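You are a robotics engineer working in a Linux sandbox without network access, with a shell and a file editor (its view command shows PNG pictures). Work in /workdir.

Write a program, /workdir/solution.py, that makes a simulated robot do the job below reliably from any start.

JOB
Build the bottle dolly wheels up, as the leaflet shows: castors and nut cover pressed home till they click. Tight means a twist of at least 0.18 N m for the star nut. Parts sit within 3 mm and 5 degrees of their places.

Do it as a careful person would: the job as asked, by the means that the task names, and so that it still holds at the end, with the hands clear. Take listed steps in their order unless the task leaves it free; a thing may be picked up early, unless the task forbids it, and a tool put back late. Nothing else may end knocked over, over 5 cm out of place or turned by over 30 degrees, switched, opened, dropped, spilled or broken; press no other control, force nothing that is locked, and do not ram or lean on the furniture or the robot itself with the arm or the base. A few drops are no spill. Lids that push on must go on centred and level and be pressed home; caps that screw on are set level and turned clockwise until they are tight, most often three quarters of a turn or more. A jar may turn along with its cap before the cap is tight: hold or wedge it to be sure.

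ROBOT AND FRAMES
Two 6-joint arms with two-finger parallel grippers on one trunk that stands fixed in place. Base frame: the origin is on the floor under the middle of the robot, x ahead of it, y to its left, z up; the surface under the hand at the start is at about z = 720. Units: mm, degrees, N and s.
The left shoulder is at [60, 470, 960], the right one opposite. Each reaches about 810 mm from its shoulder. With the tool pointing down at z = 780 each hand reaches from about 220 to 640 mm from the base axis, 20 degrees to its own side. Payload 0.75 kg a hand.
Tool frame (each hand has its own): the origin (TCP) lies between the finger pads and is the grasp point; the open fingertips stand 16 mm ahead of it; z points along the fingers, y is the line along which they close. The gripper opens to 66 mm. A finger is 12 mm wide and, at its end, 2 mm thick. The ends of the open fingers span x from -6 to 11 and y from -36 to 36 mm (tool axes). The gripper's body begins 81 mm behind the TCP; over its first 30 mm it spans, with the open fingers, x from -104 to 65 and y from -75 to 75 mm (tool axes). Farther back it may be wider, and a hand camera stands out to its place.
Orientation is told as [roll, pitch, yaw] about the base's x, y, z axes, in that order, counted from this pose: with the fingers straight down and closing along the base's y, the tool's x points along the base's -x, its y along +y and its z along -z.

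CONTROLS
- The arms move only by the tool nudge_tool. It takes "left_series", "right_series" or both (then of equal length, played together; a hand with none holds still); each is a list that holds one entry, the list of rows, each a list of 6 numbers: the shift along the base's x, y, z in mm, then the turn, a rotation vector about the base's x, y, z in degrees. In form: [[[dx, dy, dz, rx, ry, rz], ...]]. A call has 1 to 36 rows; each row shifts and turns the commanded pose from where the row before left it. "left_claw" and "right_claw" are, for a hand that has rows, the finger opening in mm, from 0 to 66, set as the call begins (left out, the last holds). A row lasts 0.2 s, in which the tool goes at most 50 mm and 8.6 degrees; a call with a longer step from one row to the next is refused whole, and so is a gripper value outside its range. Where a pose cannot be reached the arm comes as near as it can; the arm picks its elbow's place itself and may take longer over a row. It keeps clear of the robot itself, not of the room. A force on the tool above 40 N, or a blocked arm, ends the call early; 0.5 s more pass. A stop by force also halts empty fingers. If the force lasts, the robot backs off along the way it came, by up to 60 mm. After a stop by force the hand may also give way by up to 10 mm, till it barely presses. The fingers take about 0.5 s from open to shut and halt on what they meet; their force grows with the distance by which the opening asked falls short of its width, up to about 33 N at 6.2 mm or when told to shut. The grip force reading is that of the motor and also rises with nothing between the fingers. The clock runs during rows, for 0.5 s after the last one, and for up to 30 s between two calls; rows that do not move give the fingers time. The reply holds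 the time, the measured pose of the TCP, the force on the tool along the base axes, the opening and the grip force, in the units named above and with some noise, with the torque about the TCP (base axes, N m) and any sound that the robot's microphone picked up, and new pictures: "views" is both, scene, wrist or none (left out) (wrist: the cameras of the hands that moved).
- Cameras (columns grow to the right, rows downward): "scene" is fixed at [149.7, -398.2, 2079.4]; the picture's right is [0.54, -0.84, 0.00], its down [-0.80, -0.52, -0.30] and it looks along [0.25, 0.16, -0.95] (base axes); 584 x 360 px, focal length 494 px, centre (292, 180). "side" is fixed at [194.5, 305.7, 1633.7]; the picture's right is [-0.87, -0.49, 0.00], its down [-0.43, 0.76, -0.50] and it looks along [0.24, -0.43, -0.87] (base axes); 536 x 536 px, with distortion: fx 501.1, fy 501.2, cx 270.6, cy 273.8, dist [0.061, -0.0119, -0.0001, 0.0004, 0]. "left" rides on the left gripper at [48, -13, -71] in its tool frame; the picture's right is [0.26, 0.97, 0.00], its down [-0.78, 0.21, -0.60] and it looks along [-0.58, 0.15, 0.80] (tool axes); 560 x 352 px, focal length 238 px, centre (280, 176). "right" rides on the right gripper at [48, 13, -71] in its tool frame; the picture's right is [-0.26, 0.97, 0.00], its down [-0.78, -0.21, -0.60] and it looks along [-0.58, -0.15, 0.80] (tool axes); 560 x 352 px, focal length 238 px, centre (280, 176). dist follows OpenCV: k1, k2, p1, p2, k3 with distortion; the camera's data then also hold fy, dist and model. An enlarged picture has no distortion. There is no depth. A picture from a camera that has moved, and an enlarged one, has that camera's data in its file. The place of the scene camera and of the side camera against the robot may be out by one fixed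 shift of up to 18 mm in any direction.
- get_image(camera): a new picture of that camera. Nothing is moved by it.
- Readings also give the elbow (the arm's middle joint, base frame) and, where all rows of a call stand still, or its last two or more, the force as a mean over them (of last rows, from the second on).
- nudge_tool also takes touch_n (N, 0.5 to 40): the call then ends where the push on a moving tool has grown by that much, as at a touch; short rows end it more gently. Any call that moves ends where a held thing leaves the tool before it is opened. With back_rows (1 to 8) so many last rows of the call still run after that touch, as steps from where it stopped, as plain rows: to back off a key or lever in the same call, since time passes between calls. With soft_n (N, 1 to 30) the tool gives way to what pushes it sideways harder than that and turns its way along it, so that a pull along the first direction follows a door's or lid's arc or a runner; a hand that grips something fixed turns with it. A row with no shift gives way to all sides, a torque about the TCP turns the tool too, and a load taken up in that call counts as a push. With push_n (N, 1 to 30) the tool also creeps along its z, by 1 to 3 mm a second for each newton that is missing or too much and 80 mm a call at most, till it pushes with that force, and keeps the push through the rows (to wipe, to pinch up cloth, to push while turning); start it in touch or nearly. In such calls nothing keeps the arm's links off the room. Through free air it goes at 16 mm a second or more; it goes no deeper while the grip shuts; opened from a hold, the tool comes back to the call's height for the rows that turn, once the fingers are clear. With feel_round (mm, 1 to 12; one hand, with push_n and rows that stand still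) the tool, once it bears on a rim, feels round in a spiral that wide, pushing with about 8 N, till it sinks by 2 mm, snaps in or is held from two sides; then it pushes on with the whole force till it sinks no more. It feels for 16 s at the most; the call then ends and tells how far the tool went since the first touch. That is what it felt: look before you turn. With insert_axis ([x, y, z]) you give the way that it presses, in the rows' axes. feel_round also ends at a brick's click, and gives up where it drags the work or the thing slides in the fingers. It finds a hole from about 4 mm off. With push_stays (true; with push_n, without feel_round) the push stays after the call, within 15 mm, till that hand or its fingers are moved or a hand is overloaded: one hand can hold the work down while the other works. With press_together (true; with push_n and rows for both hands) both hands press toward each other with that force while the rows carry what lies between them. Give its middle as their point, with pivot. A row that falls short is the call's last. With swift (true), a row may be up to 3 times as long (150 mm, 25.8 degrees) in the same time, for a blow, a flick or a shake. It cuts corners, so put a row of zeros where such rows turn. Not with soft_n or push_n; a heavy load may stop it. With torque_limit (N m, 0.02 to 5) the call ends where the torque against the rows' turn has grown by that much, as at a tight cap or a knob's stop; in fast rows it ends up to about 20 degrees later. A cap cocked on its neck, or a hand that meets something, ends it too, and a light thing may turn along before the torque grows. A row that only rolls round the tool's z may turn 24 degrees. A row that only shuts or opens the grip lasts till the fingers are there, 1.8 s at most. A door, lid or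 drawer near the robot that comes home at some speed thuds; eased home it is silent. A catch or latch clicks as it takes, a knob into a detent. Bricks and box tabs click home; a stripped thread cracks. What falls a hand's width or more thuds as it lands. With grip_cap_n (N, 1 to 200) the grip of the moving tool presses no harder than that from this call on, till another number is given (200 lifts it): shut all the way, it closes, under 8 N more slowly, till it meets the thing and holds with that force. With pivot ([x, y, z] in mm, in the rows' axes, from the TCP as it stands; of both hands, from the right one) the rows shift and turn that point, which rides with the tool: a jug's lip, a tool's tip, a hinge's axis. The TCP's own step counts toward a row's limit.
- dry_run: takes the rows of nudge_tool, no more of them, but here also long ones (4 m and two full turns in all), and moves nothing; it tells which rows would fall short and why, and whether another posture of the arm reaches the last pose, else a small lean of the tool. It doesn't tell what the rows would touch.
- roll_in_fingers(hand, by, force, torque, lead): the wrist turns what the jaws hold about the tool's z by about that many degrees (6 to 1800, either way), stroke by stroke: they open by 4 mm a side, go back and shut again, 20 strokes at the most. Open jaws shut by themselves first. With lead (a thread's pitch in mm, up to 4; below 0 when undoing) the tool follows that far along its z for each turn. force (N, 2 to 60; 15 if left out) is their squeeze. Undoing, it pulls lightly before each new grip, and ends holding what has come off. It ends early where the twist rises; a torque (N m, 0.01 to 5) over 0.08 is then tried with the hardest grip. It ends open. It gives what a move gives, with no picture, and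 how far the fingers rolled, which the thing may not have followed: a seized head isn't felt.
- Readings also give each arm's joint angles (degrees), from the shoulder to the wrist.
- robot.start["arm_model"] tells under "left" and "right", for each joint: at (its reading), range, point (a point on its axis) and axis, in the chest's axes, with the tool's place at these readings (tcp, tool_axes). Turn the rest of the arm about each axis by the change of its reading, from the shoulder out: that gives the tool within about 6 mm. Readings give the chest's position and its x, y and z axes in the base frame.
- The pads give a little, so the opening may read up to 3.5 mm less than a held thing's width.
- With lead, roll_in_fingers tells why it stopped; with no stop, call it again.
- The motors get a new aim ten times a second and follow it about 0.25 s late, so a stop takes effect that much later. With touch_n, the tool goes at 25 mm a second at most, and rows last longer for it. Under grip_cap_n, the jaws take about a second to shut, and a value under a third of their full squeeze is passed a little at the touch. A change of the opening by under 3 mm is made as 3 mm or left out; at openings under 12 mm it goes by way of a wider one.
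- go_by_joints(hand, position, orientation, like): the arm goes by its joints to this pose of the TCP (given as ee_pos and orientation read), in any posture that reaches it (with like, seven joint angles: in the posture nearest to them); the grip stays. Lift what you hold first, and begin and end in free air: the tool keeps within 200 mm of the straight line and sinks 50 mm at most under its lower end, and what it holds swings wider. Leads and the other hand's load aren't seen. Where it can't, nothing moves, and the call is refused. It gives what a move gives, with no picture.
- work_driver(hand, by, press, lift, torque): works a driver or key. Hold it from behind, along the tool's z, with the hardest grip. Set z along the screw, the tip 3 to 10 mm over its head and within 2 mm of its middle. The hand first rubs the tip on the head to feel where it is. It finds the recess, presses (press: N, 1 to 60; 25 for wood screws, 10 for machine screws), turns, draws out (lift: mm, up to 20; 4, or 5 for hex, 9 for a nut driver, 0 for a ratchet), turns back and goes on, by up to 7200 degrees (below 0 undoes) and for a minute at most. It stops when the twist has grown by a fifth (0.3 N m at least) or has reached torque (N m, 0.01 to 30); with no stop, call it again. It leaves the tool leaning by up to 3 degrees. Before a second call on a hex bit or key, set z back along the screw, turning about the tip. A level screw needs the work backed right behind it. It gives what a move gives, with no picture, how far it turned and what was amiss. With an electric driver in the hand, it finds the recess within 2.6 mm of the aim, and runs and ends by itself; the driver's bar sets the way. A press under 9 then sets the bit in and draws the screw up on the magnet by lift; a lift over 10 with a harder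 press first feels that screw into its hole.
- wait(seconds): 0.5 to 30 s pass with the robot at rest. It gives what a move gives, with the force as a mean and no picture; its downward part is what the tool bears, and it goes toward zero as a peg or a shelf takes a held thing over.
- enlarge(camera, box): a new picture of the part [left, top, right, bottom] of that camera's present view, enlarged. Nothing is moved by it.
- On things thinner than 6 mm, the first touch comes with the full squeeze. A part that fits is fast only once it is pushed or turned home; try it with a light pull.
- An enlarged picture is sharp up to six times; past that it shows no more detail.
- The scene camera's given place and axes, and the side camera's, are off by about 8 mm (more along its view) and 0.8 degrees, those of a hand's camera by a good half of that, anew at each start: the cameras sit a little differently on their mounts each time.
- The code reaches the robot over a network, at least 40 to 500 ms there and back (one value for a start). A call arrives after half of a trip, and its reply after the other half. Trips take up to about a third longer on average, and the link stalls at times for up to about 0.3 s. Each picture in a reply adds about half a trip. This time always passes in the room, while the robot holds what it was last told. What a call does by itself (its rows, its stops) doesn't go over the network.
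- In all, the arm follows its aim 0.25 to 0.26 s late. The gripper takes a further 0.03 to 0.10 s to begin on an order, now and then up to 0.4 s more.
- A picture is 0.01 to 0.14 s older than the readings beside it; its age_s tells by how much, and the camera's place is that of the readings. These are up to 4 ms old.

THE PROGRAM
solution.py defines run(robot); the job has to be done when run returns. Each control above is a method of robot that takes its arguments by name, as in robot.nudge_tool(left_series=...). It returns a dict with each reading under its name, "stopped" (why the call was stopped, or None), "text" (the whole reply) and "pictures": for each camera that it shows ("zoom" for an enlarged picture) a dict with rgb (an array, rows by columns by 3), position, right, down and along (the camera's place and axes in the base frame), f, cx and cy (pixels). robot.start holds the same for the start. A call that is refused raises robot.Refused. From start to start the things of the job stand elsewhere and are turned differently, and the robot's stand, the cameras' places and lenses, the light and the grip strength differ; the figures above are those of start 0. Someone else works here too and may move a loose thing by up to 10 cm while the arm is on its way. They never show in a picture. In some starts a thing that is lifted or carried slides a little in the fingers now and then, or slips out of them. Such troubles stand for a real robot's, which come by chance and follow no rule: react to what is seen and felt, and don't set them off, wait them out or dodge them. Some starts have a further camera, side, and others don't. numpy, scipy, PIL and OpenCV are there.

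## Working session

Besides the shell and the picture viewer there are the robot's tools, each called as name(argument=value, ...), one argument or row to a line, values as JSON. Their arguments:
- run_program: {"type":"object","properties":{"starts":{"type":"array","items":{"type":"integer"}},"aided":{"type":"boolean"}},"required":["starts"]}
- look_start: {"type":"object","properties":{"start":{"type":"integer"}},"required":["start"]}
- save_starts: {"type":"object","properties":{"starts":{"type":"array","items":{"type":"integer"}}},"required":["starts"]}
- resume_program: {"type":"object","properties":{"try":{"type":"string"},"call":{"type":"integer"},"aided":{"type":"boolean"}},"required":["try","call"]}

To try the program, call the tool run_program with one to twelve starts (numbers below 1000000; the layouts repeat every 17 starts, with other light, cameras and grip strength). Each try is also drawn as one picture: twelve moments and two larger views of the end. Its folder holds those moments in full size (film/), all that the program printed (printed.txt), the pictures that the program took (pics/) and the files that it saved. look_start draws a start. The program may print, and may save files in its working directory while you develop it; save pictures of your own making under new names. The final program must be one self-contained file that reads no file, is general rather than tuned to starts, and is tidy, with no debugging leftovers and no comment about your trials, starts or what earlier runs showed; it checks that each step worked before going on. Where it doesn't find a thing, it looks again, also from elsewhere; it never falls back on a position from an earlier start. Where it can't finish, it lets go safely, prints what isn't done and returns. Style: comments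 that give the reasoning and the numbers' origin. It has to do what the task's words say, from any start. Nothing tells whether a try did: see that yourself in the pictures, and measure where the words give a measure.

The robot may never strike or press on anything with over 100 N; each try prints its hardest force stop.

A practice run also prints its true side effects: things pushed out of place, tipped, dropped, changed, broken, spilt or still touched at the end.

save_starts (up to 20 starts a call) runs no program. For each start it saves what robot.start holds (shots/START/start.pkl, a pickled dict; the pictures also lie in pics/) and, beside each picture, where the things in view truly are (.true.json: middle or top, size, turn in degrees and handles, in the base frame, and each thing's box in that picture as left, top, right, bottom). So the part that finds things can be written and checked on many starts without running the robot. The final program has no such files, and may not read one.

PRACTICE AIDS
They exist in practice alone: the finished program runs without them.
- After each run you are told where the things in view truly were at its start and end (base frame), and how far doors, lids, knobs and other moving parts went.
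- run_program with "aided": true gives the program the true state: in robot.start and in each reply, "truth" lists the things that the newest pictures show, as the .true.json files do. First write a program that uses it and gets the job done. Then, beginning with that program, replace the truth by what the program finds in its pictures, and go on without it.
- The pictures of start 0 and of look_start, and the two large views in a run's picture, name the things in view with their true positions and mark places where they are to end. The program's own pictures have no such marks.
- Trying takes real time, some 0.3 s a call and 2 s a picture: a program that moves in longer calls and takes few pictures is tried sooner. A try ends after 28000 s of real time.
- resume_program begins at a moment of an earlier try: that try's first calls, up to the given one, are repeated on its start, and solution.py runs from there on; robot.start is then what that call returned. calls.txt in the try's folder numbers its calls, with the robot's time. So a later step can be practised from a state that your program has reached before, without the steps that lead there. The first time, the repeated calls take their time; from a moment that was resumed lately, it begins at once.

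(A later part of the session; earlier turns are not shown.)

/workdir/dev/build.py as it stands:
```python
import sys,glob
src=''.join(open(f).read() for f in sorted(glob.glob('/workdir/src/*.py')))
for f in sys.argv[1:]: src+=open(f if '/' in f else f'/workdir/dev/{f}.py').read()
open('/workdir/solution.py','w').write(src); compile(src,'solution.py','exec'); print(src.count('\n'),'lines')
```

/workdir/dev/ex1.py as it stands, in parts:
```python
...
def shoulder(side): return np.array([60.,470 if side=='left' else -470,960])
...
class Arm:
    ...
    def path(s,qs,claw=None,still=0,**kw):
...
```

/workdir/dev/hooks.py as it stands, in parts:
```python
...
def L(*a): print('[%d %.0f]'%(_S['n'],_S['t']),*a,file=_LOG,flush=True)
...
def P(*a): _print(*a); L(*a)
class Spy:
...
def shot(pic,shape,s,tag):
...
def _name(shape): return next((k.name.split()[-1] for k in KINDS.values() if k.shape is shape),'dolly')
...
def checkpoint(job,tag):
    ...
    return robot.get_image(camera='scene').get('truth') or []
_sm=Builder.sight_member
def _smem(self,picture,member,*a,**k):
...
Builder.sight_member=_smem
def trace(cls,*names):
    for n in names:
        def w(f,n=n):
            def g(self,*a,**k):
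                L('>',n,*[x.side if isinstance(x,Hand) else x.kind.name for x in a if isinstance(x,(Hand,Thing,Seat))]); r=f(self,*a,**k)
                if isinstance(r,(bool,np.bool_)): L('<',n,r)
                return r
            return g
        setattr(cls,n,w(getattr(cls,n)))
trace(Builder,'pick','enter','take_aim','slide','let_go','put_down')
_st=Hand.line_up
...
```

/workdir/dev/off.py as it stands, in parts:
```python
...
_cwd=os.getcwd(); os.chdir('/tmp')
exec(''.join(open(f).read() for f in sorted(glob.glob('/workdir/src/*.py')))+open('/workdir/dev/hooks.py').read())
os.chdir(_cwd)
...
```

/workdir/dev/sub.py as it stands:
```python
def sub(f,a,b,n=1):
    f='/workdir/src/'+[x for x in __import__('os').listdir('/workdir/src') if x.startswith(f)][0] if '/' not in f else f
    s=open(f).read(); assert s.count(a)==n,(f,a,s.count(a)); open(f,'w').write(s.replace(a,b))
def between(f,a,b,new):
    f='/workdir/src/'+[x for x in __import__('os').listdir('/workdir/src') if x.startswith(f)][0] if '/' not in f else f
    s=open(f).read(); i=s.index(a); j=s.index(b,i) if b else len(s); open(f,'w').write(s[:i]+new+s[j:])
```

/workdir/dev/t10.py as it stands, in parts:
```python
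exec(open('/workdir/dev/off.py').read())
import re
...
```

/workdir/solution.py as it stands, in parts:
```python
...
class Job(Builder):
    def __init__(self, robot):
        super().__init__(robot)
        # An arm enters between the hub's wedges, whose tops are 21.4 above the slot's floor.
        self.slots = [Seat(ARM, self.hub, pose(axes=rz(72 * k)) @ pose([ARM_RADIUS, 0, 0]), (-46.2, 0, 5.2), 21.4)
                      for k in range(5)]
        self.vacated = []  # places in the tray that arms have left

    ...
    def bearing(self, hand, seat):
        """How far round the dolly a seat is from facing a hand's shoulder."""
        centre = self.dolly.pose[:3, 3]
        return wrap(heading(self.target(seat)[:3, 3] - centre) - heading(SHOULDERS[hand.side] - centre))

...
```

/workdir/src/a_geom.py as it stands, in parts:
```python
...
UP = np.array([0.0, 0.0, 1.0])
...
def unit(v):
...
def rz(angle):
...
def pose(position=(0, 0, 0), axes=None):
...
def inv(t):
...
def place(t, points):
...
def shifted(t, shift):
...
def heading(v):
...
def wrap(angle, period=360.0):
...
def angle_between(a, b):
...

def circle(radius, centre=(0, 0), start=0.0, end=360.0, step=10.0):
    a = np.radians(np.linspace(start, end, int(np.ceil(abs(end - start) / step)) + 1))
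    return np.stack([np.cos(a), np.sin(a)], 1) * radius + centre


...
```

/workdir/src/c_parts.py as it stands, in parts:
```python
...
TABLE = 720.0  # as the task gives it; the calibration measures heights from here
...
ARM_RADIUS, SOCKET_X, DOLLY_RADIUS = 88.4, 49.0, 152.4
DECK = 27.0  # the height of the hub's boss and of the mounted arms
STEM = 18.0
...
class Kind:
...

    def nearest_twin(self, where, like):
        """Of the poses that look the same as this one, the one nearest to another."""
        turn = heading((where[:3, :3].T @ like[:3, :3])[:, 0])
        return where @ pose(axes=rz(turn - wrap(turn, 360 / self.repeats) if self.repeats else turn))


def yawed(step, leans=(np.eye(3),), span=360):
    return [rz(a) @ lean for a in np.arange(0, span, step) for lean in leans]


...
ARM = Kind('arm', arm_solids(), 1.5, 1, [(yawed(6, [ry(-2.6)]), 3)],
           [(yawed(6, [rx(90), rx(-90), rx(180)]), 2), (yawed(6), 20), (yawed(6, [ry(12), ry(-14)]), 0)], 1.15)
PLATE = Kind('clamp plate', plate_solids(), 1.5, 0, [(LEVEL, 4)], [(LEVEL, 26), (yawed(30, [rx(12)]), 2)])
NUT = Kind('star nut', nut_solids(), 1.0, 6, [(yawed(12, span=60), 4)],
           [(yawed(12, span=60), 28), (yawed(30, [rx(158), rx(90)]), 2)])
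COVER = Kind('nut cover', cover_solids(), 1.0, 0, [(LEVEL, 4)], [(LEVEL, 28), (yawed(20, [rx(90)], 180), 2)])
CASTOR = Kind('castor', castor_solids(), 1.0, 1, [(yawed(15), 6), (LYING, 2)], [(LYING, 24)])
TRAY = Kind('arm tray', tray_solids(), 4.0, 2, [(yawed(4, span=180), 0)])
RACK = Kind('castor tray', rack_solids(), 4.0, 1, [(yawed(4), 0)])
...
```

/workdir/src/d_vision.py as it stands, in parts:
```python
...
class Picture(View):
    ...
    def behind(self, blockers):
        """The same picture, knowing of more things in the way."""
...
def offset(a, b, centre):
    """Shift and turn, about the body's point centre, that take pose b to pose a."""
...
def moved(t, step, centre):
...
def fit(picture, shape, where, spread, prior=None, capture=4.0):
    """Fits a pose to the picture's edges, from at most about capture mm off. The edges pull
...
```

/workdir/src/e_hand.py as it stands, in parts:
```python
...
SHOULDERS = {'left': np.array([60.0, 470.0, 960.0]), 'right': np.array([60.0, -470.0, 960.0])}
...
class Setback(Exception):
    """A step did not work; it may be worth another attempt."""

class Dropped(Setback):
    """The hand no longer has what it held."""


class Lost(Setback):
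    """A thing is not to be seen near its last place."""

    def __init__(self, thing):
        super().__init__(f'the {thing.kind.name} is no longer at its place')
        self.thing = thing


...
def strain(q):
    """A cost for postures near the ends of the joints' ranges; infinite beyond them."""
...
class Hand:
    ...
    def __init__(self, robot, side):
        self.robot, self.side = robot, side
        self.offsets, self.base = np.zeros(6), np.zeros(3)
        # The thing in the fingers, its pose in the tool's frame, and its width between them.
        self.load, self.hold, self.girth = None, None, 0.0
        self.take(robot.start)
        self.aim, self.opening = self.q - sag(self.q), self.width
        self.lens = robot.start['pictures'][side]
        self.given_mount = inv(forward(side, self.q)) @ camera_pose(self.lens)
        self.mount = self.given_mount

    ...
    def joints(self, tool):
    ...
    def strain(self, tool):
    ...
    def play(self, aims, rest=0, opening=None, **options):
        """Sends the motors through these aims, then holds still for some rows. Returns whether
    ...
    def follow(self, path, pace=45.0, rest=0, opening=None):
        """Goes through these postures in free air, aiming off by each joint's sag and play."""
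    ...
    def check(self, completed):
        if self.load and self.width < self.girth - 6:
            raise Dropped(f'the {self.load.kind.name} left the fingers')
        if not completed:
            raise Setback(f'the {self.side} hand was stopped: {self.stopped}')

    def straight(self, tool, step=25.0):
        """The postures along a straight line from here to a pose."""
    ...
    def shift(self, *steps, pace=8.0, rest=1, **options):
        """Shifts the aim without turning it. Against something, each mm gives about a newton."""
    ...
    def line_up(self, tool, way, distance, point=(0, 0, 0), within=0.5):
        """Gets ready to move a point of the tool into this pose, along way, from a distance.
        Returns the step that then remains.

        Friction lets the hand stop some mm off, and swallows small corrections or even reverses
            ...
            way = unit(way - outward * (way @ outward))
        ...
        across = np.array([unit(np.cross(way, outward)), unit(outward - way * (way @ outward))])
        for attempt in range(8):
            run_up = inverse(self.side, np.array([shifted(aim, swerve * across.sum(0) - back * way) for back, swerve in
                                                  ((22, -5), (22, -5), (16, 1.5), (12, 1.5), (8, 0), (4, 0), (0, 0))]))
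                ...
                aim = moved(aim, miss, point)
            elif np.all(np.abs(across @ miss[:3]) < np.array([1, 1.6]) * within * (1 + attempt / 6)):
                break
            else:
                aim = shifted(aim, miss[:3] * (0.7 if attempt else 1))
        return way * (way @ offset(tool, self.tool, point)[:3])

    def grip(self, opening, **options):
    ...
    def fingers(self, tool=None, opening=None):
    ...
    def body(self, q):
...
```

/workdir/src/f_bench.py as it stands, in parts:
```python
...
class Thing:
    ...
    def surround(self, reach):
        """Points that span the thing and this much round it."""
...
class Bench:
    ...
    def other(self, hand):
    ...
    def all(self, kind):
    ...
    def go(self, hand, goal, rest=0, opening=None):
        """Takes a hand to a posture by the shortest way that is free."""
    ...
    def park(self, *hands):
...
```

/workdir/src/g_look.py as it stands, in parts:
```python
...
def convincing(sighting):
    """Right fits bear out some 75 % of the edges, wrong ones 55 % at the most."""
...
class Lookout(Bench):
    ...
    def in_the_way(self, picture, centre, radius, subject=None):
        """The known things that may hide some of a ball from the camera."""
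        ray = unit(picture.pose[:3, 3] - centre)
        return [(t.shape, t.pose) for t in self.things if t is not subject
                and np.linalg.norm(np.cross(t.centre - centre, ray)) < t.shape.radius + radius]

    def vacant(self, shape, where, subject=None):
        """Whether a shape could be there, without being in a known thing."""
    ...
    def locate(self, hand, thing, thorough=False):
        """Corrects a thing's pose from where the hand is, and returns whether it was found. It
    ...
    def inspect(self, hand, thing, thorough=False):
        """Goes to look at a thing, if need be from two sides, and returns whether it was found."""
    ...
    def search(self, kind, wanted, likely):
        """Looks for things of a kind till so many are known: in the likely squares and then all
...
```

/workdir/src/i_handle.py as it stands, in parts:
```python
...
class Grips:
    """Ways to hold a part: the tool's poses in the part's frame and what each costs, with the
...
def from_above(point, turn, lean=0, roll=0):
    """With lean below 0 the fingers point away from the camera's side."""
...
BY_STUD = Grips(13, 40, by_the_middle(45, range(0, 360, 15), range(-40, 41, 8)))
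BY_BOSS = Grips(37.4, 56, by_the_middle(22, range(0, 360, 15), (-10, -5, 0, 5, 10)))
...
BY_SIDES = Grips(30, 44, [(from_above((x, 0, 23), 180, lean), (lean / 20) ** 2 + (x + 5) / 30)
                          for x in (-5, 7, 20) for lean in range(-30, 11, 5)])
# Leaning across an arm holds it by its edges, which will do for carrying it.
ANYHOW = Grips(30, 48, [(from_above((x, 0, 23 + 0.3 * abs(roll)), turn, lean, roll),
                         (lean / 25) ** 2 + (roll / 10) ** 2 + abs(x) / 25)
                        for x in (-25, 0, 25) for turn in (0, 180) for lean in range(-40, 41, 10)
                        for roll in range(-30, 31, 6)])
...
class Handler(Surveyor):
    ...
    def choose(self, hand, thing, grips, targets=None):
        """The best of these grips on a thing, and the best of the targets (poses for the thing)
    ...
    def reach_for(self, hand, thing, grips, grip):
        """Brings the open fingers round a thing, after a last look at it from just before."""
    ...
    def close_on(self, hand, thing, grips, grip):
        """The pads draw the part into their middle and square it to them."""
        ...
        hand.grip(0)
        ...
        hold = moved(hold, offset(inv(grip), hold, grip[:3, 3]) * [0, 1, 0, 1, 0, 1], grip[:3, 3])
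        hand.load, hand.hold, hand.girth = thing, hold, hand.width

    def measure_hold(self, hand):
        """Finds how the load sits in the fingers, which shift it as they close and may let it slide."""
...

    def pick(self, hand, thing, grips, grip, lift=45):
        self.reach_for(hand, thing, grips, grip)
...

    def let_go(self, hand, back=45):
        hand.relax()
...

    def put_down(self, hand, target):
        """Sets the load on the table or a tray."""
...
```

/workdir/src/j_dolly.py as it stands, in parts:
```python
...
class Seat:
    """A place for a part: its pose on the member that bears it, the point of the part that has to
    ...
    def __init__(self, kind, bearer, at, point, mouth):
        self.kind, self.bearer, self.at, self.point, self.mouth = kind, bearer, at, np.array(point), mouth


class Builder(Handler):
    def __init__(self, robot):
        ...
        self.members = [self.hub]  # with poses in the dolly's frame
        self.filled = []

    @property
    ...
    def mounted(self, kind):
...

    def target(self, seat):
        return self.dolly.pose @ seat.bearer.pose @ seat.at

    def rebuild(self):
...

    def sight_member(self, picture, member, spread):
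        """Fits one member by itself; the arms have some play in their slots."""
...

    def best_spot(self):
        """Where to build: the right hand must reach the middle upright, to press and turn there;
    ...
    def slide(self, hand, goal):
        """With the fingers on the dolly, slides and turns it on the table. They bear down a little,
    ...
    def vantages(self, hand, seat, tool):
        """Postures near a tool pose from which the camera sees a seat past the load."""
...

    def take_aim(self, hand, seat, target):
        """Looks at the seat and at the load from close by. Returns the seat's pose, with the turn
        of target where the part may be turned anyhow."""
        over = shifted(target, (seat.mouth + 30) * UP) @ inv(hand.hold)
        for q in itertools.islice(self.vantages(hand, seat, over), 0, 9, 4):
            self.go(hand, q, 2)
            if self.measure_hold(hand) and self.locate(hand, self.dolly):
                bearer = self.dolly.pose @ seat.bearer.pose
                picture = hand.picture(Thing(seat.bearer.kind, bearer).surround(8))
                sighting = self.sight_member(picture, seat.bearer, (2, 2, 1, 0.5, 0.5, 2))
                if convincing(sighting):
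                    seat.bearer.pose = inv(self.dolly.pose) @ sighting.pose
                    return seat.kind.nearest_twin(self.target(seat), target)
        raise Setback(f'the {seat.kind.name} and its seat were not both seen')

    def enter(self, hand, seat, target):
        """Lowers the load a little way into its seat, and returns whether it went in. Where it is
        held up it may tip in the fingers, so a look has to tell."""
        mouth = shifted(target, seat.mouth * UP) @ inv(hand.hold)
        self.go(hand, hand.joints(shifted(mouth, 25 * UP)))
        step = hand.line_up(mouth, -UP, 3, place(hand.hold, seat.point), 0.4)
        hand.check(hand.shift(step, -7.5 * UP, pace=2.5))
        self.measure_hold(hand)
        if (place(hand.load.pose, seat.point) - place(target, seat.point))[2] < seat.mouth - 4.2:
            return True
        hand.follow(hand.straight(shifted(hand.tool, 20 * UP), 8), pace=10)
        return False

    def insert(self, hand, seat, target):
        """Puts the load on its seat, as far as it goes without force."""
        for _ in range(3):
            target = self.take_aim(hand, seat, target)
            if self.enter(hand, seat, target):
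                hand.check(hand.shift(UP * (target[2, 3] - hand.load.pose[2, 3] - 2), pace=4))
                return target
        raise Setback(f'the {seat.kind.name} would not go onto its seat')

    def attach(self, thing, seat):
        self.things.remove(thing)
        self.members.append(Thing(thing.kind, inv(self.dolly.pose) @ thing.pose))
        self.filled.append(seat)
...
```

```bash
cd /workdir; grep EXP runs/023_start6/dev.log | cut -d' ' -f4- | cut -c1-220
```

```text
same 0.0 q [-0.13 -0.05 -0.62  0.03 -0.04 -0.34] xyz [ 2.2 -3.3  3.3] err [ 3.86 -0.9   3.3 ]
same 0.3 q [-0.04 -0.3  -0.36  0.03 -0.05 -0.25] xyz [ 1.9 -2.1  4.1] err [ 2.82 -0.23  4.1 ]
same 0.6 q [-0.15 -0.29 -0.27  0.02 -0.15 -0.35] xyz [ 1.2 -2.6  3.6] err [ 2.66 -1.07  3.6 ]
same 0.9 q [-0.11 -0.18 -0.47  0.03 -0.07 -0.32] xyz [ 1.9 -2.8  3.6] err [ 3.3  -0.74  3.6 ]
same 1.2 q [-0.16 -0.22 -0.43  0.03 -0.06 -0.37] xyz [ 1.5 -3.   3.8] err [ 3.15 -1.16  3.8 ]
same 1.5 q [-0.11 -0.18 -0.35  0.02 -0.18 -0.41] xyz [ 1.7 -2.6  3.1] err [ 3.02 -0.73  3.1 ]
x 0.0 q [-0.13 -0.18 -0.5   0.03 -0.03 -0.44] xyz [ 1.8 -3.   3.8] err [ 3.37 -0.95  3.8 ]
x 0.3 q [-0.01 -0.27 -0.43  0.03 -0.11 -0.32] xyz [ 2.5 -2.3  4.2] err [ 3.18 -0.17  4.2 ]
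x 0.6 q [-0.06 -0.21 -0.59  0.03 -0.02 -0.37] xyz [ 2.6 -2.9  4.4] err [ 3.44 -0.74  4.4 ]
x 0.9 q [-0.06 -0.1  -0.66  0.03  0.05 -0.37] xyz [ 2.6 -2.9  3.9] err [ 3.23 -0.95  3.9 ]
x 1.2 q [-0.03 -0.15 -0.55  0.03 -0.11 -0.33] xyz [ 2.8 -2.7  3.8] err [ 3.02 -0.87  3.8 ]
x 1.5 q [ 0.06  0.01 -0.81  0.03 -0.   -0.26] xyz [ 3.9 -2.8  3.7] err [ 3.67 -0.39  3.7 ]
x 1.8 q [-0.06 -0.07 -0.67  0.03 -0.06 -0.27] xyz [ 2.9 -3.2  3.7] err [ 2.99 -1.58  3.7 ]
x 2.1 q [ 0.06 -0.05 -0.67  0.03 -0.09 -0.25] xyz [ 3.6 -2.5  3.5] err [ 2.81 -0.79  3.5 ]
x 2.4 q [ 0.13  0.08 -1.05  0.03  0.16 -0.09] xyz [ 4.8 -2.8  4.2] err [ 3.67 -0.39  4.2 ]
x 2.7 q [ 0.15  0.18 -1.11  0.03  0.13 -0.07] xyz [ 5.1 -2.9  3.7] err [ 3.74 -0.47  3.7 ]
x 3.0 q [ 0.07  0.11 -1.11  0.04  0.2  -0.15] xyz [ 4.6 -3.3  4.3] err [ 3.43 -1.31  4.3 ]
x 3.3 q [ 0.12  0.19 -1.24  0.04  0.25 -0.11] xyz [ 5.2 -3.3  4.2] err [ 3.65 -1.1   4.2 ]
x 3.6 q [ 0.14  0.22 -1.22  0.03  0.2  -0.09] xyz [ 5.3 -3.2  3.9] err [ 3.43 -1.17  3.9 ]
x 3.9 q [ 0.14  0.33 -1.23  0.03  0.1  -0.08] xyz [ 5.5 -3.3  3. ] err [ 3.43 -1.31  3.  ]
x 4.2 q [ 0.17  0.39 -1.38  0.03  0.19 -0.05] xyz [ 6.  -3.4  3.2] err [ 3.64 -1.24  3.2 ]
x 4.5 q [ 0.18  0.23 -1.37  0.04  0.34 -0.05] xyz [ 5.8 -3.2  4.5] err [ 3.14 -1.44  4.5 ]
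x 4.8 q [ 0.17  0.5  -1.48  0.03  0.28 -0.06] xyz [ 6.  -3.5  2.8] err [ 3.27 -1.73  2.8 ]
x 5.1 q [ 0.24  0.37 -1.47  0.04  0.3   0.02] xyz [ 6.5 -3.1  3.8] err [ 3.14 -1.3   3.8 ]
x 5.4 q [ 0.23  0.4  -1.53  0.04  0.32 -0.1 ] xyz [ 6.6 -3.3  3.8] err [ 3.14 -1.58  3.8 ]
x 5.7 q [ 0.37  0.57 -1.75  0.04  0.39  0.13] xyz [ 7.9 -3.   3.5] err [ 3.66 -0.68  3.5 ]
lat 0.0 q [-0.17 -0.16 -0.54  0.03 -0.02 -0.48] xyz [ 1.7 -3.3  3.8] err [ 3.5  -1.24  3.8 ]
lat 0.3 q [-0.17 -0.2  -0.38  0.02 -0.13 -0.47] xyz [ 1.4 -3.   3.4] err [ 3.08 -1.53  3.4 ]
lat 0.6 q [-0.14 -0.03 -0.6   0.03 -0.09 -0.35] xyz [ 2.1 -3.4  3. ] err [ 3.86 -1.64  3.  ]
lat 0.9 q [-0.09 -0.21 -0.32  0.02 -0.18 -0.29] xyz [ 1.7 -2.4  3.2] err [ 2.88 -1.48  3.2 ]
lat 1.2 q [ 0.04 -0.26 -0.55  0.03  0.01 -0.28] xyz [ 3.  -2.2  4.7] err [ 3.69 -0.75  4.7 ]
lat 1.5 q [-0.04 -0.17 -0.6   0.03  0.07 -0.25] xyz [ 2.5 -2.6  4.2] err [ 3.6  -1.68  4.2 ]
lat 1.8 q [ 0.1  -0.24 -0.33  0.02 -0.13 -0.21] xyz [ 2.7 -1.3  3.5] err [ 2.86 -0.9   3.5 ]
lat 2.1 q [ 0.08 -0.04 -0.88  0.03  0.12 -0.14] xyz [ 4.1 -2.7  4.4] err [ 4.84 -1.26  4.4 ]
lat 2.4 q [ 0.17 -0.19 -0.52  0.03 -0.09 -0.14] xyz [ 3.8 -1.4  4. ] err [ 3.73 -0.82  4.  ]
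lat 2.7 q [ 0.16 -0.01 -0.66  0.03 -0.14 -0.15] xyz [ 4.2 -1.9  3.1] err [ 4.36 -1.21  3.1 ]
lat 3.0 q [ 0.25 -0.13 -0.41  0.03 -0.25  0.05] xyz [ 4.1 -0.8  3. ] err [ 3.53 -0.77  3.  ]
lat 3.3 q [ 0.14 -0.25 -0.44  0.03 -0.01 -0.07] xyz [ 3.1 -1.2  4.1] err [ 3.08 -2.05  4.1 ]
lat 3.6 q [ 0.38 -0.1  -0.76  0.03  0.16  0.06] xyz [ 5.2 -0.4  4.3] err [ 4.06 -0.33  4.3 ]
lat 3.9 q [ 0.37 -0.25 -0.39  0.03 -0.04  0.16] xyz [4.3 0.3 3.9] err [ 2.93 -0.73  3.9 ]
lat 4.2 q [ 0.47 -0.2  -0.46  0.03 -0.02  0.25] xyz [5.  0.7 3.8] err [ 3.16 -0.26  3.8 ]
lat 4.5 q [ 0.52 -0.21 -0.47  0.03 -0.01  0.21] xyz [5.3 1.  3.9] err [ 3.17 -0.14  3.9 ]
lat 4.8 q [ 0.43 -0.1  -0.45  0.02 -0.14  0.22] xyz [4.9 0.4 2.9] err [ 3.29 -1.15  2.9 ]
lat 5.1 q [ 0.42 -0.36 -0.48  0.03  0.15  0.2 ] xyz [4.6 0.6 5.2] err [ 2.94 -1.51  5.2 ]
lat 5.4 q [ 0.46 -0.19 -0.49  0.03 -0.02  0.24] xyz [5.  0.6 3.8] err [ 3.23 -1.54  3.8 ]
lat 5.7 q [ 0.53 -0.27 -0.5   0.03  0.08  0.31] xyz [5.3 1.1 4.5] err [ 3.11 -1.27  4.5 ]
z 0.0 q [-0.17  0.04 -0.81  0.03 -0.05 -0.48] xyz [ 2.7 -4.2  3.4] err [ 4.84 -1.21  3.4 ]
z 0.3 q [-0.18 -0.28 -0.44  0.03 -0.   -0.5 ] xyz [ 1.3 -3.1  4.3] err [ 3.07 -1.37  4.  ]
z 0.6 q [-0.2  -0.26 -0.54  0.03  0.08 -0.52] xyz [ 1.4 -3.4  4.6] err [ 3.35 -1.52  4.  ]
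z 0.9 q [-0.09 -0.22 -0.56  0.03  0.07 -0.41] xyz [ 2.1 -2.8  4.4] err [ 3.45 -0.6   3.5 ]
z 1.2 q [-0.19 -0.23 -0.95  0.04  0.46 -0.52] xyz [ 2.2 -4.   6.3] err [ 4.34 -1.4   5.1 ]
z 1.5 q [-0.18 -0.47 -0.52  0.03  0.17 -0.5 ] xyz [ 1.5 -3.2  6.2] err [ 3.29 -1.3   4.7 ]
z 1.8 q [-0.16 -0.42 -0.66  0.04  0.27 -0.49] xyz [ 1.9 -3.4  6.5] err [ 3.71 -1.17  4.7 ]
z 2.1 q [-0.09 -0.42 -0.74  0.04  0.35 -0.42] xyz [ 2.4 -3.1  6.9] err [ 3.87 -0.61  4.8 ]
z 2.4 q [-0.19 -0.34 -0.57  0.03  0.09 -0.51] xyz [ 1.7 -3.5  5.4] err [ 3.64 -1.38  3.  ]
z 2.7 q [-0.22 -0.47 -0.55  0.04  0.2  -0.54] xyz [ 1.3 -3.5  6.4] err [ 3.35 -1.66  3.7 ]
z 3.0 q [-0.17 -0.5  -0.51  0.04  0.19 -0.49] xyz [ 1.5 -3.1  6.4] err [ 3.22 -1.23  3.4 ]
z 3.3 q [-0.19 -0.28 -0.92  0.04  0.49 -0.52] xyz [ 2.1 -3.9  6.6] err [ 4.2 -1.4  3.3]
z 3.6 q [-0.2  -0.45 -0.74  0.04  0.37 -0.53] xyz [ 1.8 -3.7  7.1] err [ 3.85 -1.46  3.5 ]
z 3.9 q [-0.19 -0.55 -0.92  0.04  0.65 -0.53] xyz [ 2.  -3.8  8.8] err [ 4.06 -1.4   4.9 ]
z 4.2 q [-0.1  -0.61 -0.72  0.04  0.51 -0.44] xyz [ 2.1 -2.9  8.3] err [ 3.52 -0.67  4.1 ]
z 4.5 q [-0.2  -0.53 -0.86  0.04  0.57 -0.54] xyz [ 1.9 -3.8  8.3] err [ 3.99 -1.46  3.8 ]
z 4.8 q [-0.17 -0.44 -0.9   0.04  0.52 -0.51] xyz [ 2.2 -3.8  7.8] err [ 4.21 -1.26  3.  ]
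z 5.1 q [-0.24 -0.53 -0.92  0.04  0.73 -0.58] xyz [ 1.5 -3.9  8.6] err [ 3.77 -1.81  3.5 ]
z 5.4 q [-0.09 -0.65 -0.92  0.05  0.75 -0.44] xyz [ 2.4 -3.1  9.6] err [ 3.87 -0.61  4.2 ]
z 5.7 q [-0.15 -0.77 -0.78  0.05  0.73 -0.5 ] xyz [ 1.7 -3.1  9.9] err [ 3.36 -1.09  4.2 ]
```

```bash
cd /workdir; cat > /tmp/e.py <<'E'
import sys; sys.path.insert(0,'/workdir/dev')
from sub import *
sub('e_',"""        for attempt in range(8):
            run_up""","""        gain = 1.0
        for attempt in range(8):
            run_up""")
sub('e_',"""            elif np.all(np.abs(across @ miss[:3]) < np.array([1, 1.6]) * within * (1 + attempt / 6)):
                break
            else:
                aim = shifted(aim, miss[:3] * (0.7 if attempt else 1))
""","""            elif np.all(np.abs(across @ miss[:3]) < np.array([1, 1.8]) * within * (1 + attempt / 6)):
                break
            else:  # run-ups scatter by 0.4 mm, so later misses count for less
                aim, gain = shifted(aim, gain * miss[:3]), max(0.4, 0.6 * gain)
""")
sub('e_',"""class Dropped(Setback):
    \"\"\"The hand no longer has what it held.\"\"\"


""","")
sub('e_',"""    \"\"\"A thing is not to be seen near its last place.\"\"\"

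    def __init__(self, thing):
        super().__init__(f'the {thing.kind.name} is no longer at its place')
""","""    \"\"\"A thing has left the fingers, or is not to be seen near its last place.\"\"\"

    def __init__(self, thing):
        super().__init__(f'lost track of the {thing.kind.name}')
""")
sub('e_',"""            raise Dropped(f'the {self.load.kind.name} left the fingers')
""","""            thing, self.load = self.load, None
            raise Lost(thing)
""")
sub('g_',"""        \"\"\"The known things that may hide some of a ball from the camera.\"\"\"
        ray = unit(picture.pose[:3, 3] - centre)
        return [(t.shape, t.pose) for t in self.things if t is not subject
                and np.linalg.norm(np.cross(t.centre - centre, ray)) < t.shape.radius + radius]
""","""        \"\"\"The known things that may hide some of a ball from the camera, and the other hand.\"\"\"
        eye = picture.pose[:3, 3]
        farther = max(self.left, self.right, key=lambda hand: np.linalg.norm((hand.tool @ hand.mount)[:3, 3] - eye))
        return [(shape, where) for shape, where in [(t.shape, t.pose) for t in self.things if t is not subject]
                + farther.fingers() + farther.body(farther.q)
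                if np.linalg.norm(np.cross(place(where, shape.centre) - centre, unit(eye - centre))) < shape.radius + radius]
""")
between('i_',"    def pick(self","    def let_go(",'''    def grasp(self, hand, things, grips, targets=None):
        """Looks at whichever of the things is the easiest to take to one of the targets, and
        shuts the fingers on it. Returns that target; None if no grip will do."""
        for thing in things[:1] if len(things) == 1 else self.by_ease(hand, things, grips, targets):
            if not self.inspect(hand, thing):
                raise Lost(thing)
            choice = self.choose(hand, thing, grips, targets)
            if choice:
                self.reach_for(hand, thing, grips, choice[1])
                self.close_on(hand, thing, grips, choice[1])
                return thing.pose if targets is None else choice[2]
        return None

    def by_ease(self, hand, things, grips, targets):
        choices = [(self.choose(hand, thing, grips, targets), thing) for thing in things]
        return [thing for _, thing in sorted((c for c in choices if c[0]), key=lambda c: c[0][0])]

    def lift(self, hand, height=40):
        hand.follow(hand.straight(shifted(hand.tool, height * UP), 8), pace=10, rest=1)
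        self.measure_hold(hand)

''')
between('j_',"    def take_aim(",None,'''    def take_aim(self, hand, seat, target):
        """Looks at the seat and at the load from close by. Returns the seat's pose, with the turn
        of target where the part may be turned anyhow."""
        over = shifted(target, (seat.mouth + 30) * UP) @ inv(hand.hold)
        for q in itertools.islice(self.vantages(hand, seat, over), 0, 9, 4):
            self.go(hand, q, 2)
            held, found = self.measure_hold(hand), self.locate(hand, self.dolly)
            if held and found:
                self.refit(hand, seat.bearer)
                return self.target(seat, target)
            if not found and not self.inspect(hand, self.dolly):
                raise Lost(self.dolly)
        raise Setback(f'the {seat.kind.name} and its seat were not both seen')

    def enter(self, hand, seat, target, aside):
        """Lowers the load a little way into its seat, and returns whether it went in. A hand that
        is held up slides away from its shoulder as its aim sinks on; so it starts 1 mm short.
        The load may also tip in the fingers, so a look has to tell how far it has got."""
        outward = unit((target[:3, 3] - SHOULDERS[hand.side]) * [1, 1, 0])
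        bias = (aside[0] - 1) * outward + aside[1] * np.cross(UP, outward)
        mouth = shifted(target, seat.mouth * UP + bias) @ inv(hand.hold)
        self.go(hand, hand.joints(shifted(mouth, 25 * UP)))
        for step in (hand.line_up(mouth, -UP, 3, place(hand.hold, seat.point)) - 7.5 * UP, -3 * UP):
            hand.check(hand.shift(step, pace=2.5))
            self.measure_hold(hand)
            if self.engaged(hand.load, seat):
                return True
            if self.misfit(hand.load, seat)[2] > seat.mouth - 2.4:
                break
        self.lift(hand, 20)
        return False

    def insert(self, hand, seat, target):
        """Puts the load on its seat, as far as it goes without force."""
        for aside in ((0, 0), (0, 0), (-1, 1), (-1, -1), (1.2, 0), (0, 1.8), (0, -1.8)):
            if self.engaged(hand.load, seat):
                break
            target = self.take_aim(hand, seat, target)
            self.enter(hand, seat, target, aside)
        if not self.engaged(hand.load, seat):
            raise Setback(f'the {seat.kind.name} would not go onto its seat')
        hand.check(hand.shift(-UP * (self.misfit(hand.load, seat)[2] + 2), pace=4))

    def confirm(self, hand, thing, seat):
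        """Checks by a look that a part that was let go sits on its seat, and counts it in."""
        thing.pose = self.target(seat, thing.pose)
        for fresh_view in (False, True):
            if fresh_view:
                self.view(hand, thing.centre, 110, hand.q)
            if self.locate(hand, self.dolly) and self.locate(hand, thing):
                self.refit(hand, seat.bearer)
                if self.seated(thing, seat):
                    self.things.remove(thing)
                    self.members.append(Thing(thing.kind, inv(self.dolly.pose) @ thing.pose))
                    seat.part = self.members[-1]
                    return self.rebuild()
        raise Lost(thing)
''')
between('j_',"    def sight_member(","    def best_spot(",'''    def misfit(self, thing, seat):
        """The shift and turn by which a part is off a seat."""
        return offset(thing.pose, self.target(seat, thing.pose), seat.point)

    def engaged(self, thing, seat):
        off = self.misfit(thing, seat)
        return np.linalg.norm(off[:2]) < 4 and -4 < off[2] < seat.mouth - 4.2 and np.linalg.norm(off[3:5]) < 15

    def seated(self, thing, seat):
        """The task allows 3 mm and 5 degrees; some of that is left for the error of the look."""
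        off = offset(thing.pose, self.target(seat, thing.pose), thing.shape.centre)
        return np.linalg.norm(off[:3]) < 2.4 and np.linalg.norm(off[3:]) < 4

    def refit(self, hand, member):
        """Fits one member by itself, as each has some play. Returns whether it was seen."""
        dolly = self.dolly
        alone = Thing(member.kind, dolly.pose @ member.pose)
        picture = hand.picture(alone.surround(8))
        others = [(m.shape, dolly.pose @ m.pose) for m in self.members if m is not member]
        view = picture.behind(others + self.in_the_way(picture, alone.centre, member.shape.radius, dolly))
        sighting = fit(view, member.shape, alone.pose, (2, 2, 1, 0.5, 0.5, 2), capture=3)
        if convincing(sighting):
            member.pose = inv(dolly.pose) @ sighting.pose
        return convincing(sighting)

''')
sub('j_',"""    def target(self, seat):
        return self.dolly.pose @ seat.bearer.pose @ seat.at
""","""    def target(self, seat, like=None):
        \"\"\"A seat's pose; for a part that may be turned anyhow, with the turn of like.\"\"\"
        where = self.dolly.pose @ seat.bearer.pose @ seat.at
        return where if like is None or seat.kind.repeats == 1 else nearest_turn(where, like, 0)
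""")
sub('j_',"        self.filled = []\n","")
sub('j_',"""        self.kind, self.bearer, self.at, self.point, self.mouth = kind, bearer, at, np.array(point), mouth
""","""        self.kind, self.bearer, self.at, self.point, self.mouth = kind, bearer, at, np.array(point), mouth
        self.part = None
""")
between('c_',"    def nearest_twin(","def yawed(",'''    def nearest_twin(self, where, like):
        """Of the poses that look the same as this one, the one nearest to another."""
        return nearest_turn(where, like, self.repeats)


''')
sub('a_',"def circle(",'''def nearest_turn(where, like, repeats):
    """A pose turned about its own z, by whole steps of so many to a turn (0: by any amount), to
    come nearest to another."""
    turn = heading((where[:3, :3].T @ like[:3, :3])[:, 0])
    return where @ pose(axes=rz(turn - wrap(turn, 360 / repeats) if repeats else turn))


def circle(''')
E
python3 /tmp/e.py; cat dev/plan.py dev/m1.py
```

```text
import pickle,json,cv2,numpy as np,sys
exec(open('src/a_geom.py').read())
def top(s,cam='scene',k=0.42):
    st=pickle.load(open(f'shots/{s}/start.pkl','rb')); p=st['pictures'][cam]
    C=np.array([p['right'],p['down'],p['along']]).T
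    ys=np.arange(560,-700,-1/k); xs=np.arange(860,60,-1/k)
    P=np.stack([*np.meshgrid(xs,ys,indexing='ij'),np.full((len(xs),len(ys)),722.)],-1)
    v=(P-p['position'])@C; u=(v[...,:2]/v[...,2:]*p['f']+[p['cx']-.5,p['cy']-.5]).astype(np.float32)
    im=cv2.remap(p['rgb'],u[...,0],u[...,1],cv2.INTER_CUBIC)
    f=lambda x,y:(int((560-y)*k),int((860-x)*k))
    for sy in(470,-470): cv2.circle(im,f(60,sy),int(585*k),(0,160,0),1)
    T=json.load(open(f'shots/{s}/pics/000_scene.true.json'))['things']
    for t in T:
        if t['name']=='dolly hub': cv2.circle(im,f(*t['centre'][:2]),int(152*k),(255,0,0),1)
        if t['name']=='castor': cv2.circle(im,f(*t['centre'][:2]),3,(255,0,255) if t['tilt']>0 else (0,255,255),-1)
    cv2.putText(im,str(s),(3,18),0,0.7,(255,0,0),2)
    return im
ims=[top(s) for s in eval(sys.argv[1])]
while len(ims)%3: ims.append(ims[0]*0)
cv2.imwrite('view/a.png',np.vstack([np.hstack(ims[i:i+3]) for i in range(0,len(ims),3)])[...,::-1])

def report(robot,b):
    T=[t for t in robot._r.get_image(camera='scene').get('truth') or [] if 'size' in t]; _S['n']+=1
    out=[]
    for t in b.things:
        if t.kind in (TRAY,RACK): continue
        c=place(t.pose,(2.9,0,29.5)) if t.kind is CASTOR else t.centre
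        d=[np.subtract(c,u['centre']) for u in T if t.kind.name in u['name']]
        d=min(d,key=np.linalg.norm) if d else np.full(3,999.)
        L('thing',t.kind.name,c,'tilt %.0f'%t.tilt,'err',d)
        if np.linalg.norm(d)>12: out.append((t.kind.name,c.round(0).tolist()))
    return out
def run(robot):
    robot=Spy(robot); b=Job(robot); T0=time.time()
    def tr(f,*a):
        for _ in range(3):
            try: f(*a); break
            except Setback as e: P('setback',e)
        checkpoint(b,f.__name__)
    tr(b.calibrate,b.right)
    tr(b.take_stock)
    P('t',_S['t'],'%.0fs'%(time.time()-T0),'off',report(robot,b),len(b.things),b.right.base)
```

```bash
cd /workdir; cat > src/k_job.py <<'E'


# ---------------------------------------------------------------------------------------------
# The job, in the leaflet's order. Each step starts from whatever state it finds, so that it can
# simply be called again after a setback.
# ---------------------------------------------------------------------------------------------

PARTS = {ARM: 5, PLATE: 1, NUT: 1, COVER: 1, CASTOR: 5}


class Job(Builder):
    def __init__(self, robot):
        super().__init__(robot)
        # An arm enters between the hub's wedges, whose tops are 21.4 above the slot's floor.
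        self.seats = [Seat(ARM, self.hub, pose(axes=rz(72 * k)) @ pose([ARM_RADIUS, 0, 0]), (-46.2, 0, 5.2), 21.4)
                      for k in range(5)]
        self.seats += [Seat(PLATE, self.hub, pose(DECK * UP), (0, 0, 0), 24),
                       Seat(NUT, self.hub, pose((DECK + 15) * UP), (0, 0, 0), 9)]
        self.vacated = []  # places in the tray that arms have left

    def free(self, kind):
        return [seat for seat in self.seats if seat.kind is kind and not seat.part]

    def take_stock(self, near=()):
        """Finds whatever is not yet known, or has been lost near these squares."""
        self.search(RACK, 1, [(430, -380, 170)])
        self.search(TRAY, 1, [(430, 230, 170)])
        rack, tray = self.all(RACK)[0], self.all(TRAY)[0]
        for kind, count in PARTS.items():
            if kind is CASTOR:  # fallen castors have rolled round the block
                likely = [(*place(rack.pose, (x, y, 0))[:2], 115) for x in (160, -60) for y in (110, -110)]
            else:
                likely = [(*(tray if kind is ARM else rack).centre[:2], 140)]
            self.search(kind, count - len(self.mounted(kind)), list(near) or likely)
        # The leaflet stands behind the castor tray and whatever lay beyond it.
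        if not near:
            far = max(place(inv(rack.pose) @ t.pose, t.shape.hull)[:, 0].max() for t in [rack] + self.all(CASTOR))
            self.wall, self.floor = rack.pose @ pose([far + 12, 60, 0]), TABLE

    def find_again(self, thing):
        """Finds a thing that was dropped or moved. Someone else moves a thing by 10 cm at the most."""
        near = [(*thing.centre[:2], 130)]
        if thing is self.dolly:
            others = [t for t in self.things if t is not thing]
            self.things = list(others)
            try:
                self.search(thing.kind, 1, near)
                thing.pose = thing.kind.nearest_twin(self.things[-1].pose, thing.pose)
            finally:
                self.things = others + [thing]
            return
        hand = min((h for h in (self.left, self.right) if not h.load), key=lambda h: np.linalg.norm(h.tool[:3, 3] - thing.centre))
        for seat in self.free(thing.kind):  # it may have fallen onto its seat
            if np.linalg.norm(self.misfit(thing, seat)[:2]) < 12:
                thing.pose = self.target(seat, thing.pose)
                if self.inspect(hand, thing, thorough=True):
                    return
        self.things.remove(thing)
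        self.take_stock(near)

    def site_hub(self):
        hand, hub, spot = self.right, self.dolly, self.best_spot()
        if not hand.load and np.linalg.norm(spot - hub.pose[:3, 3]) < 12:
            return
        targets = [pose(spot, rz(heading(hub.pose[:3, 0]) + turn)) for turn in range(-60, 61, 15)]
        if not hand.load:
            self.park(self.left)
            if self.grasp(hand, [hub], BY_STUD, targets) is None:
                raise Setback('the hub is out of reach')
            self.lift(hand, 25)
        self.put_down(hand, min(targets, key=lambda target: hand.strain(target @ inv(hand.hold))))
        if not self.inspect(hand, hub):
            raise Lost(hub)

    def bearing(self, hand, seat):
        """How far round the dolly a seat is from facing a hand's shoulder."""
        centre = self.dolly.pose[:3, 3]
        return wrap(heading(self.target(seat)[:3, 3] - centre) - heading(SHOULDERS[hand.side] - centre))

    def effort(self, hand, seat, grips):
        """How strained a hand is at a seat, with its load or else with the best of these grips."""
        tools = inv(hand.hold)[None] if hand.load else grips.tools
        if seat.kind.repeats != 1:
            tools = (pose(axes=rz(np.arange(0, 360, 30)))[:, None] @ tools).reshape(-1, 4, 4)
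        ends = self.target(seat) @ tools
        lean = angle_between(ends[:, :3, 2], -UP)
        return np.min(hand.strain(ends) + hand.strain(shifted(ends, 50 * UP)) + (0 if hand.load else (lean / 20) ** 2))

    def swing_dolly(self, turn):
        """Takes the dolly by an arm, slides it to its best spot and turns it by up to this much."""
        dolly = self.dolly
        grips = Grips(30, 44, [(arm.pose @ tool, cost) for arm in self.mounted(ARM)
                               for tool, cost in zip(BY_WAIST.tools, BY_WAIST.costs)])
        for share in (1, 0.6, 0.3):
            goal = pose(self.best_spot(), rz(share * np.clip(turn, -80, 80)) @ dolly.pose[:3, :3])
            choices = [(self.choose(hand, dolly, grips, [goal]), hand) for hand in (self.left, self.right) if not hand.load]
            for _, hand in sorted((c for c in choices if c[0]), key=lambda c: c[0][0]):
                self.park(self.other(hand))
                if self.grasp(hand, [dolly], grips, [goal]) is not None:
                    hand.load = None
                    self.slide(hand, goal)
                    self.let_go(hand)
                    if not self.inspect(hand, dolly):
                        raise Lost(dolly)
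                    return
        raise Setback('the dolly cannot be turned')

    def offer(self, hand, kind, grips):
        """The free seat that a hand can best fill; the dolly is moved if there is none."""
        for seat in self.free(kind):
            if any(self.engaged(thing, seat) for thing in self.all(kind)):
                return seat
        for _ in range(5):
            seat = min(self.free(kind), key=lambda s: (self.effort(hand, s, grips), abs(self.bearing(hand, s))))
            if self.effort(hand, seat, grips) < 2:
                return seat
            if self.mounted(ARM):
                self.swing_dolly(-self.bearing(hand, seat) * (kind.repeats == 1))
            else:
                self.site_hub()
        raise Setback(f'no seat for the {kind.name} is in reach')

    def fetch(self, hand, seat, grips, things=None):
        """Gets a part for a seat into the fingers, and returns whether there was a grip for any.
        One that is part way onto its seat is taken where it is."""
        if not hand.load:
            self.park(self.other(hand))
            things = [t for t in self.all(seat.kind) if self.engaged(t, seat)] or things or self.all(seat.kind)
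            turns = (0,) if seat.kind.repeats == 1 else range(0, 360, 30)
            if self.grasp(hand, things, grips, [self.target(seat) @ pose(axes=rz(turn)) for turn in turns]) is None:
                return False
            if not self.engaged(hand.load, seat):
                self.vacated += [hand.load.pose] * (seat.kind is ARM)
                self.lift(hand)
        return True

    def bring_nearer(self, hand):
        """Moves an arm that is too far off for a proper grip to a place that another has left."""
        if not hand.load:
            places = [p for p in self.vacated if self.vacant(ARM.shape, p)]
            self.relay = self.grasp(hand, self.all(ARM), ANYHOW, places[:2]) if places else None
            if self.relay is None:
                raise Setback('no arm is in reach')
            self.lift(hand)
        self.put_down(hand, self.relay)

    def lay_arm(self):
        """Lays an arm on its peg, and with it turns the hub so that the next slot is in reach."""
        hand = self.left
        if hand.load and hand.grips is ANYHOW:
            self.bring_nearer(hand)
        seat = self.offer(hand, ARM, BY_SIDES)
        if not self.fetch(hand, seat, BY_SIDES):
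            self.bring_nearer(hand)
            if not self.fetch(hand, seat, BY_SIDES):
                raise Setback('no arm can be gripped by its sides')
        arm = hand.load
        self.insert(hand, seat, self.target(seat))
        turns = [self.bearing(hand, other) for other in self.free(ARM) if other is not seat]
        turn = min(turns, key=abs) if turns else 0
        self.slide(hand, pose(self.best_spot(), rz(np.clip(turn, -36, 36) - turn) @ self.dolly.pose[:3, :3]))
        self.let_go(hand)
        self.confirm(hand, arm, seat)
        self.seats.append(Seat(CASTOR, seat.part, pose([SOCKET_X, 0, DECK - STEM]), (0, 0, 0), STEM))

    def lay_plate(self):
        hand = self.right
        seat = self.offer(hand, PLATE, BY_BOSS)
        if not self.fetch(hand, seat, BY_BOSS):
            raise Setback('the clamp plate cannot be gripped')
        plate = hand.load
        self.insert(hand, seat, self.handiest(hand, seat))
        self.let_go(hand)
        self.confirm(hand, plate, seat)

    def handiest(self, hand, seat, roll=0):
        """A round seat's pose, turned so that the wrist is nearest to a roll."""
        targets = self.target(seat) @ pose(axes=rz(np.arange(0, 360, 5)))
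        tools = targets @ inv(hand.hold)
        return targets[np.argmin(hand.strain(tools) + np.abs(hand.joints(tools)[:, 5] - roll) / 100)]

    def persist(self, step, *arguments):
        """Tries a step till it works, finding again whatever gets lost on the way."""
        lost = []
        for attempts_left in range(5, -1, -1):
            try:
                while lost:
                    self.find_again(lost[-1])
                    lost.pop()
                return step(*arguments)
            except Setback as setback:
                if not attempts_left:
                    raise
                if isinstance(setback, Lost) and setback.thing not in lost:
                    lost.append(setback.thing)
E
cat > /tmp/e.py <<'E'
import sys; sys.path.insert(0,'/workdir/dev')
from sub import *
sub('i_',"# Leaning across an arm","""BY_WAIST = Grips(30, 44, [(from_above((0, 0, 23), turn, lean), (lean / 20) ** 2)
                          for turn in (0, 180) for lean in range(-30, 31, 10)])
# Leaning across an arm""")
sub('i_',"hand.load, hand.hold, hand.girth = thing, hold, hand.width","hand.load, hand.hold, hand.girth, hand.grips = thing, hold, hand.width, grips")
sub('e_',"""        # The thing in the fingers, its pose in the tool's frame, and its width between them.
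        self.load, self.hold, self.girth = None, None, 0.0""","""        # The thing in the fingers, its pose in the tool's frame, its width between them, and the
        # sort of grip.
        self.load, self.hold, self.girth, self.grips = None, None, 0.0, None""")
h='/workdir/dev/hooks.py'
between(h,"_sm=Builder.sight_member","def trace(",'''_rf=Builder.refit
def _refit(self,hand,member):
    global fit
    f=fit
    def g(view,shape,*a,**k):
        s=f(view,shape,*a,**k); shot(view,shape,s,'m_'+_name(shape)); return s
    fit=g
    try: return _rf(self,hand,member)
    finally: fit=f
Builder.refit=_refit
_se=Builder.seated
def _seated(self,thing,seat):
    r=_se(self,thing,seat); L('SEATED',thing.kind.name,r,offset(thing.pose,self.target(seat,thing.pose),thing.shape.centre)); return r
Builder.seated=_seated
_en=Builder.enter
def _enter(self,hand,seat,target,aside):
    l=self.lift; got=[]
    def lf(*a): got.append(self.misfit(hand.load,seat)); l(*a)
    self.lift=lf
    try: r=_en(self,hand,seat,target,aside)
    finally: del self.lift
    L('ENTER',seat.kind.name,aside,r,got[0] if got else self.misfit(hand.load,seat)); return r
Builder.enter=_enter
_si=Setback.__init__
def _sinit(self,*a): _si(self,*a); L('SETBACK',*a)
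Setback.__init__=_sinit
''')
sub(h,"trace(Builder,'pick','enter','take_aim','slide','let_go','put_down')","trace(Job,'grasp','take_aim','slide','let_go','put_down','confirm','find_again','swing_dolly','bring_nearer')")
open(h,'a').write('''def step(b,f,*a):
    t0=time.time(); c0=time.process_time(); b.persist(f,*a); L('STEP',f.__name__,'%.0fs cpu %.0fs'%(time.time()-t0,time.process_time()-c0)); checkpoint(b,f.__name__)
''')
E
python3 /tmp/e.py
cat > dev/m3.py <<'E'

def run(robot):
    robot=Spy(robot); b=Job(robot)
    try:
        step(b,b.calibrate,b.right); step(b,b.take_stock); step(b,b.site_hub); step(b,b.calibrate,b.left)
        while b.free(ARM): step(b,b.lay_arm)
        step(b,b.lay_plate)
    except Setback as e: P('gave up',e)
E
python3 dev/build.py hooks m3
```

```text
1941 lines
```

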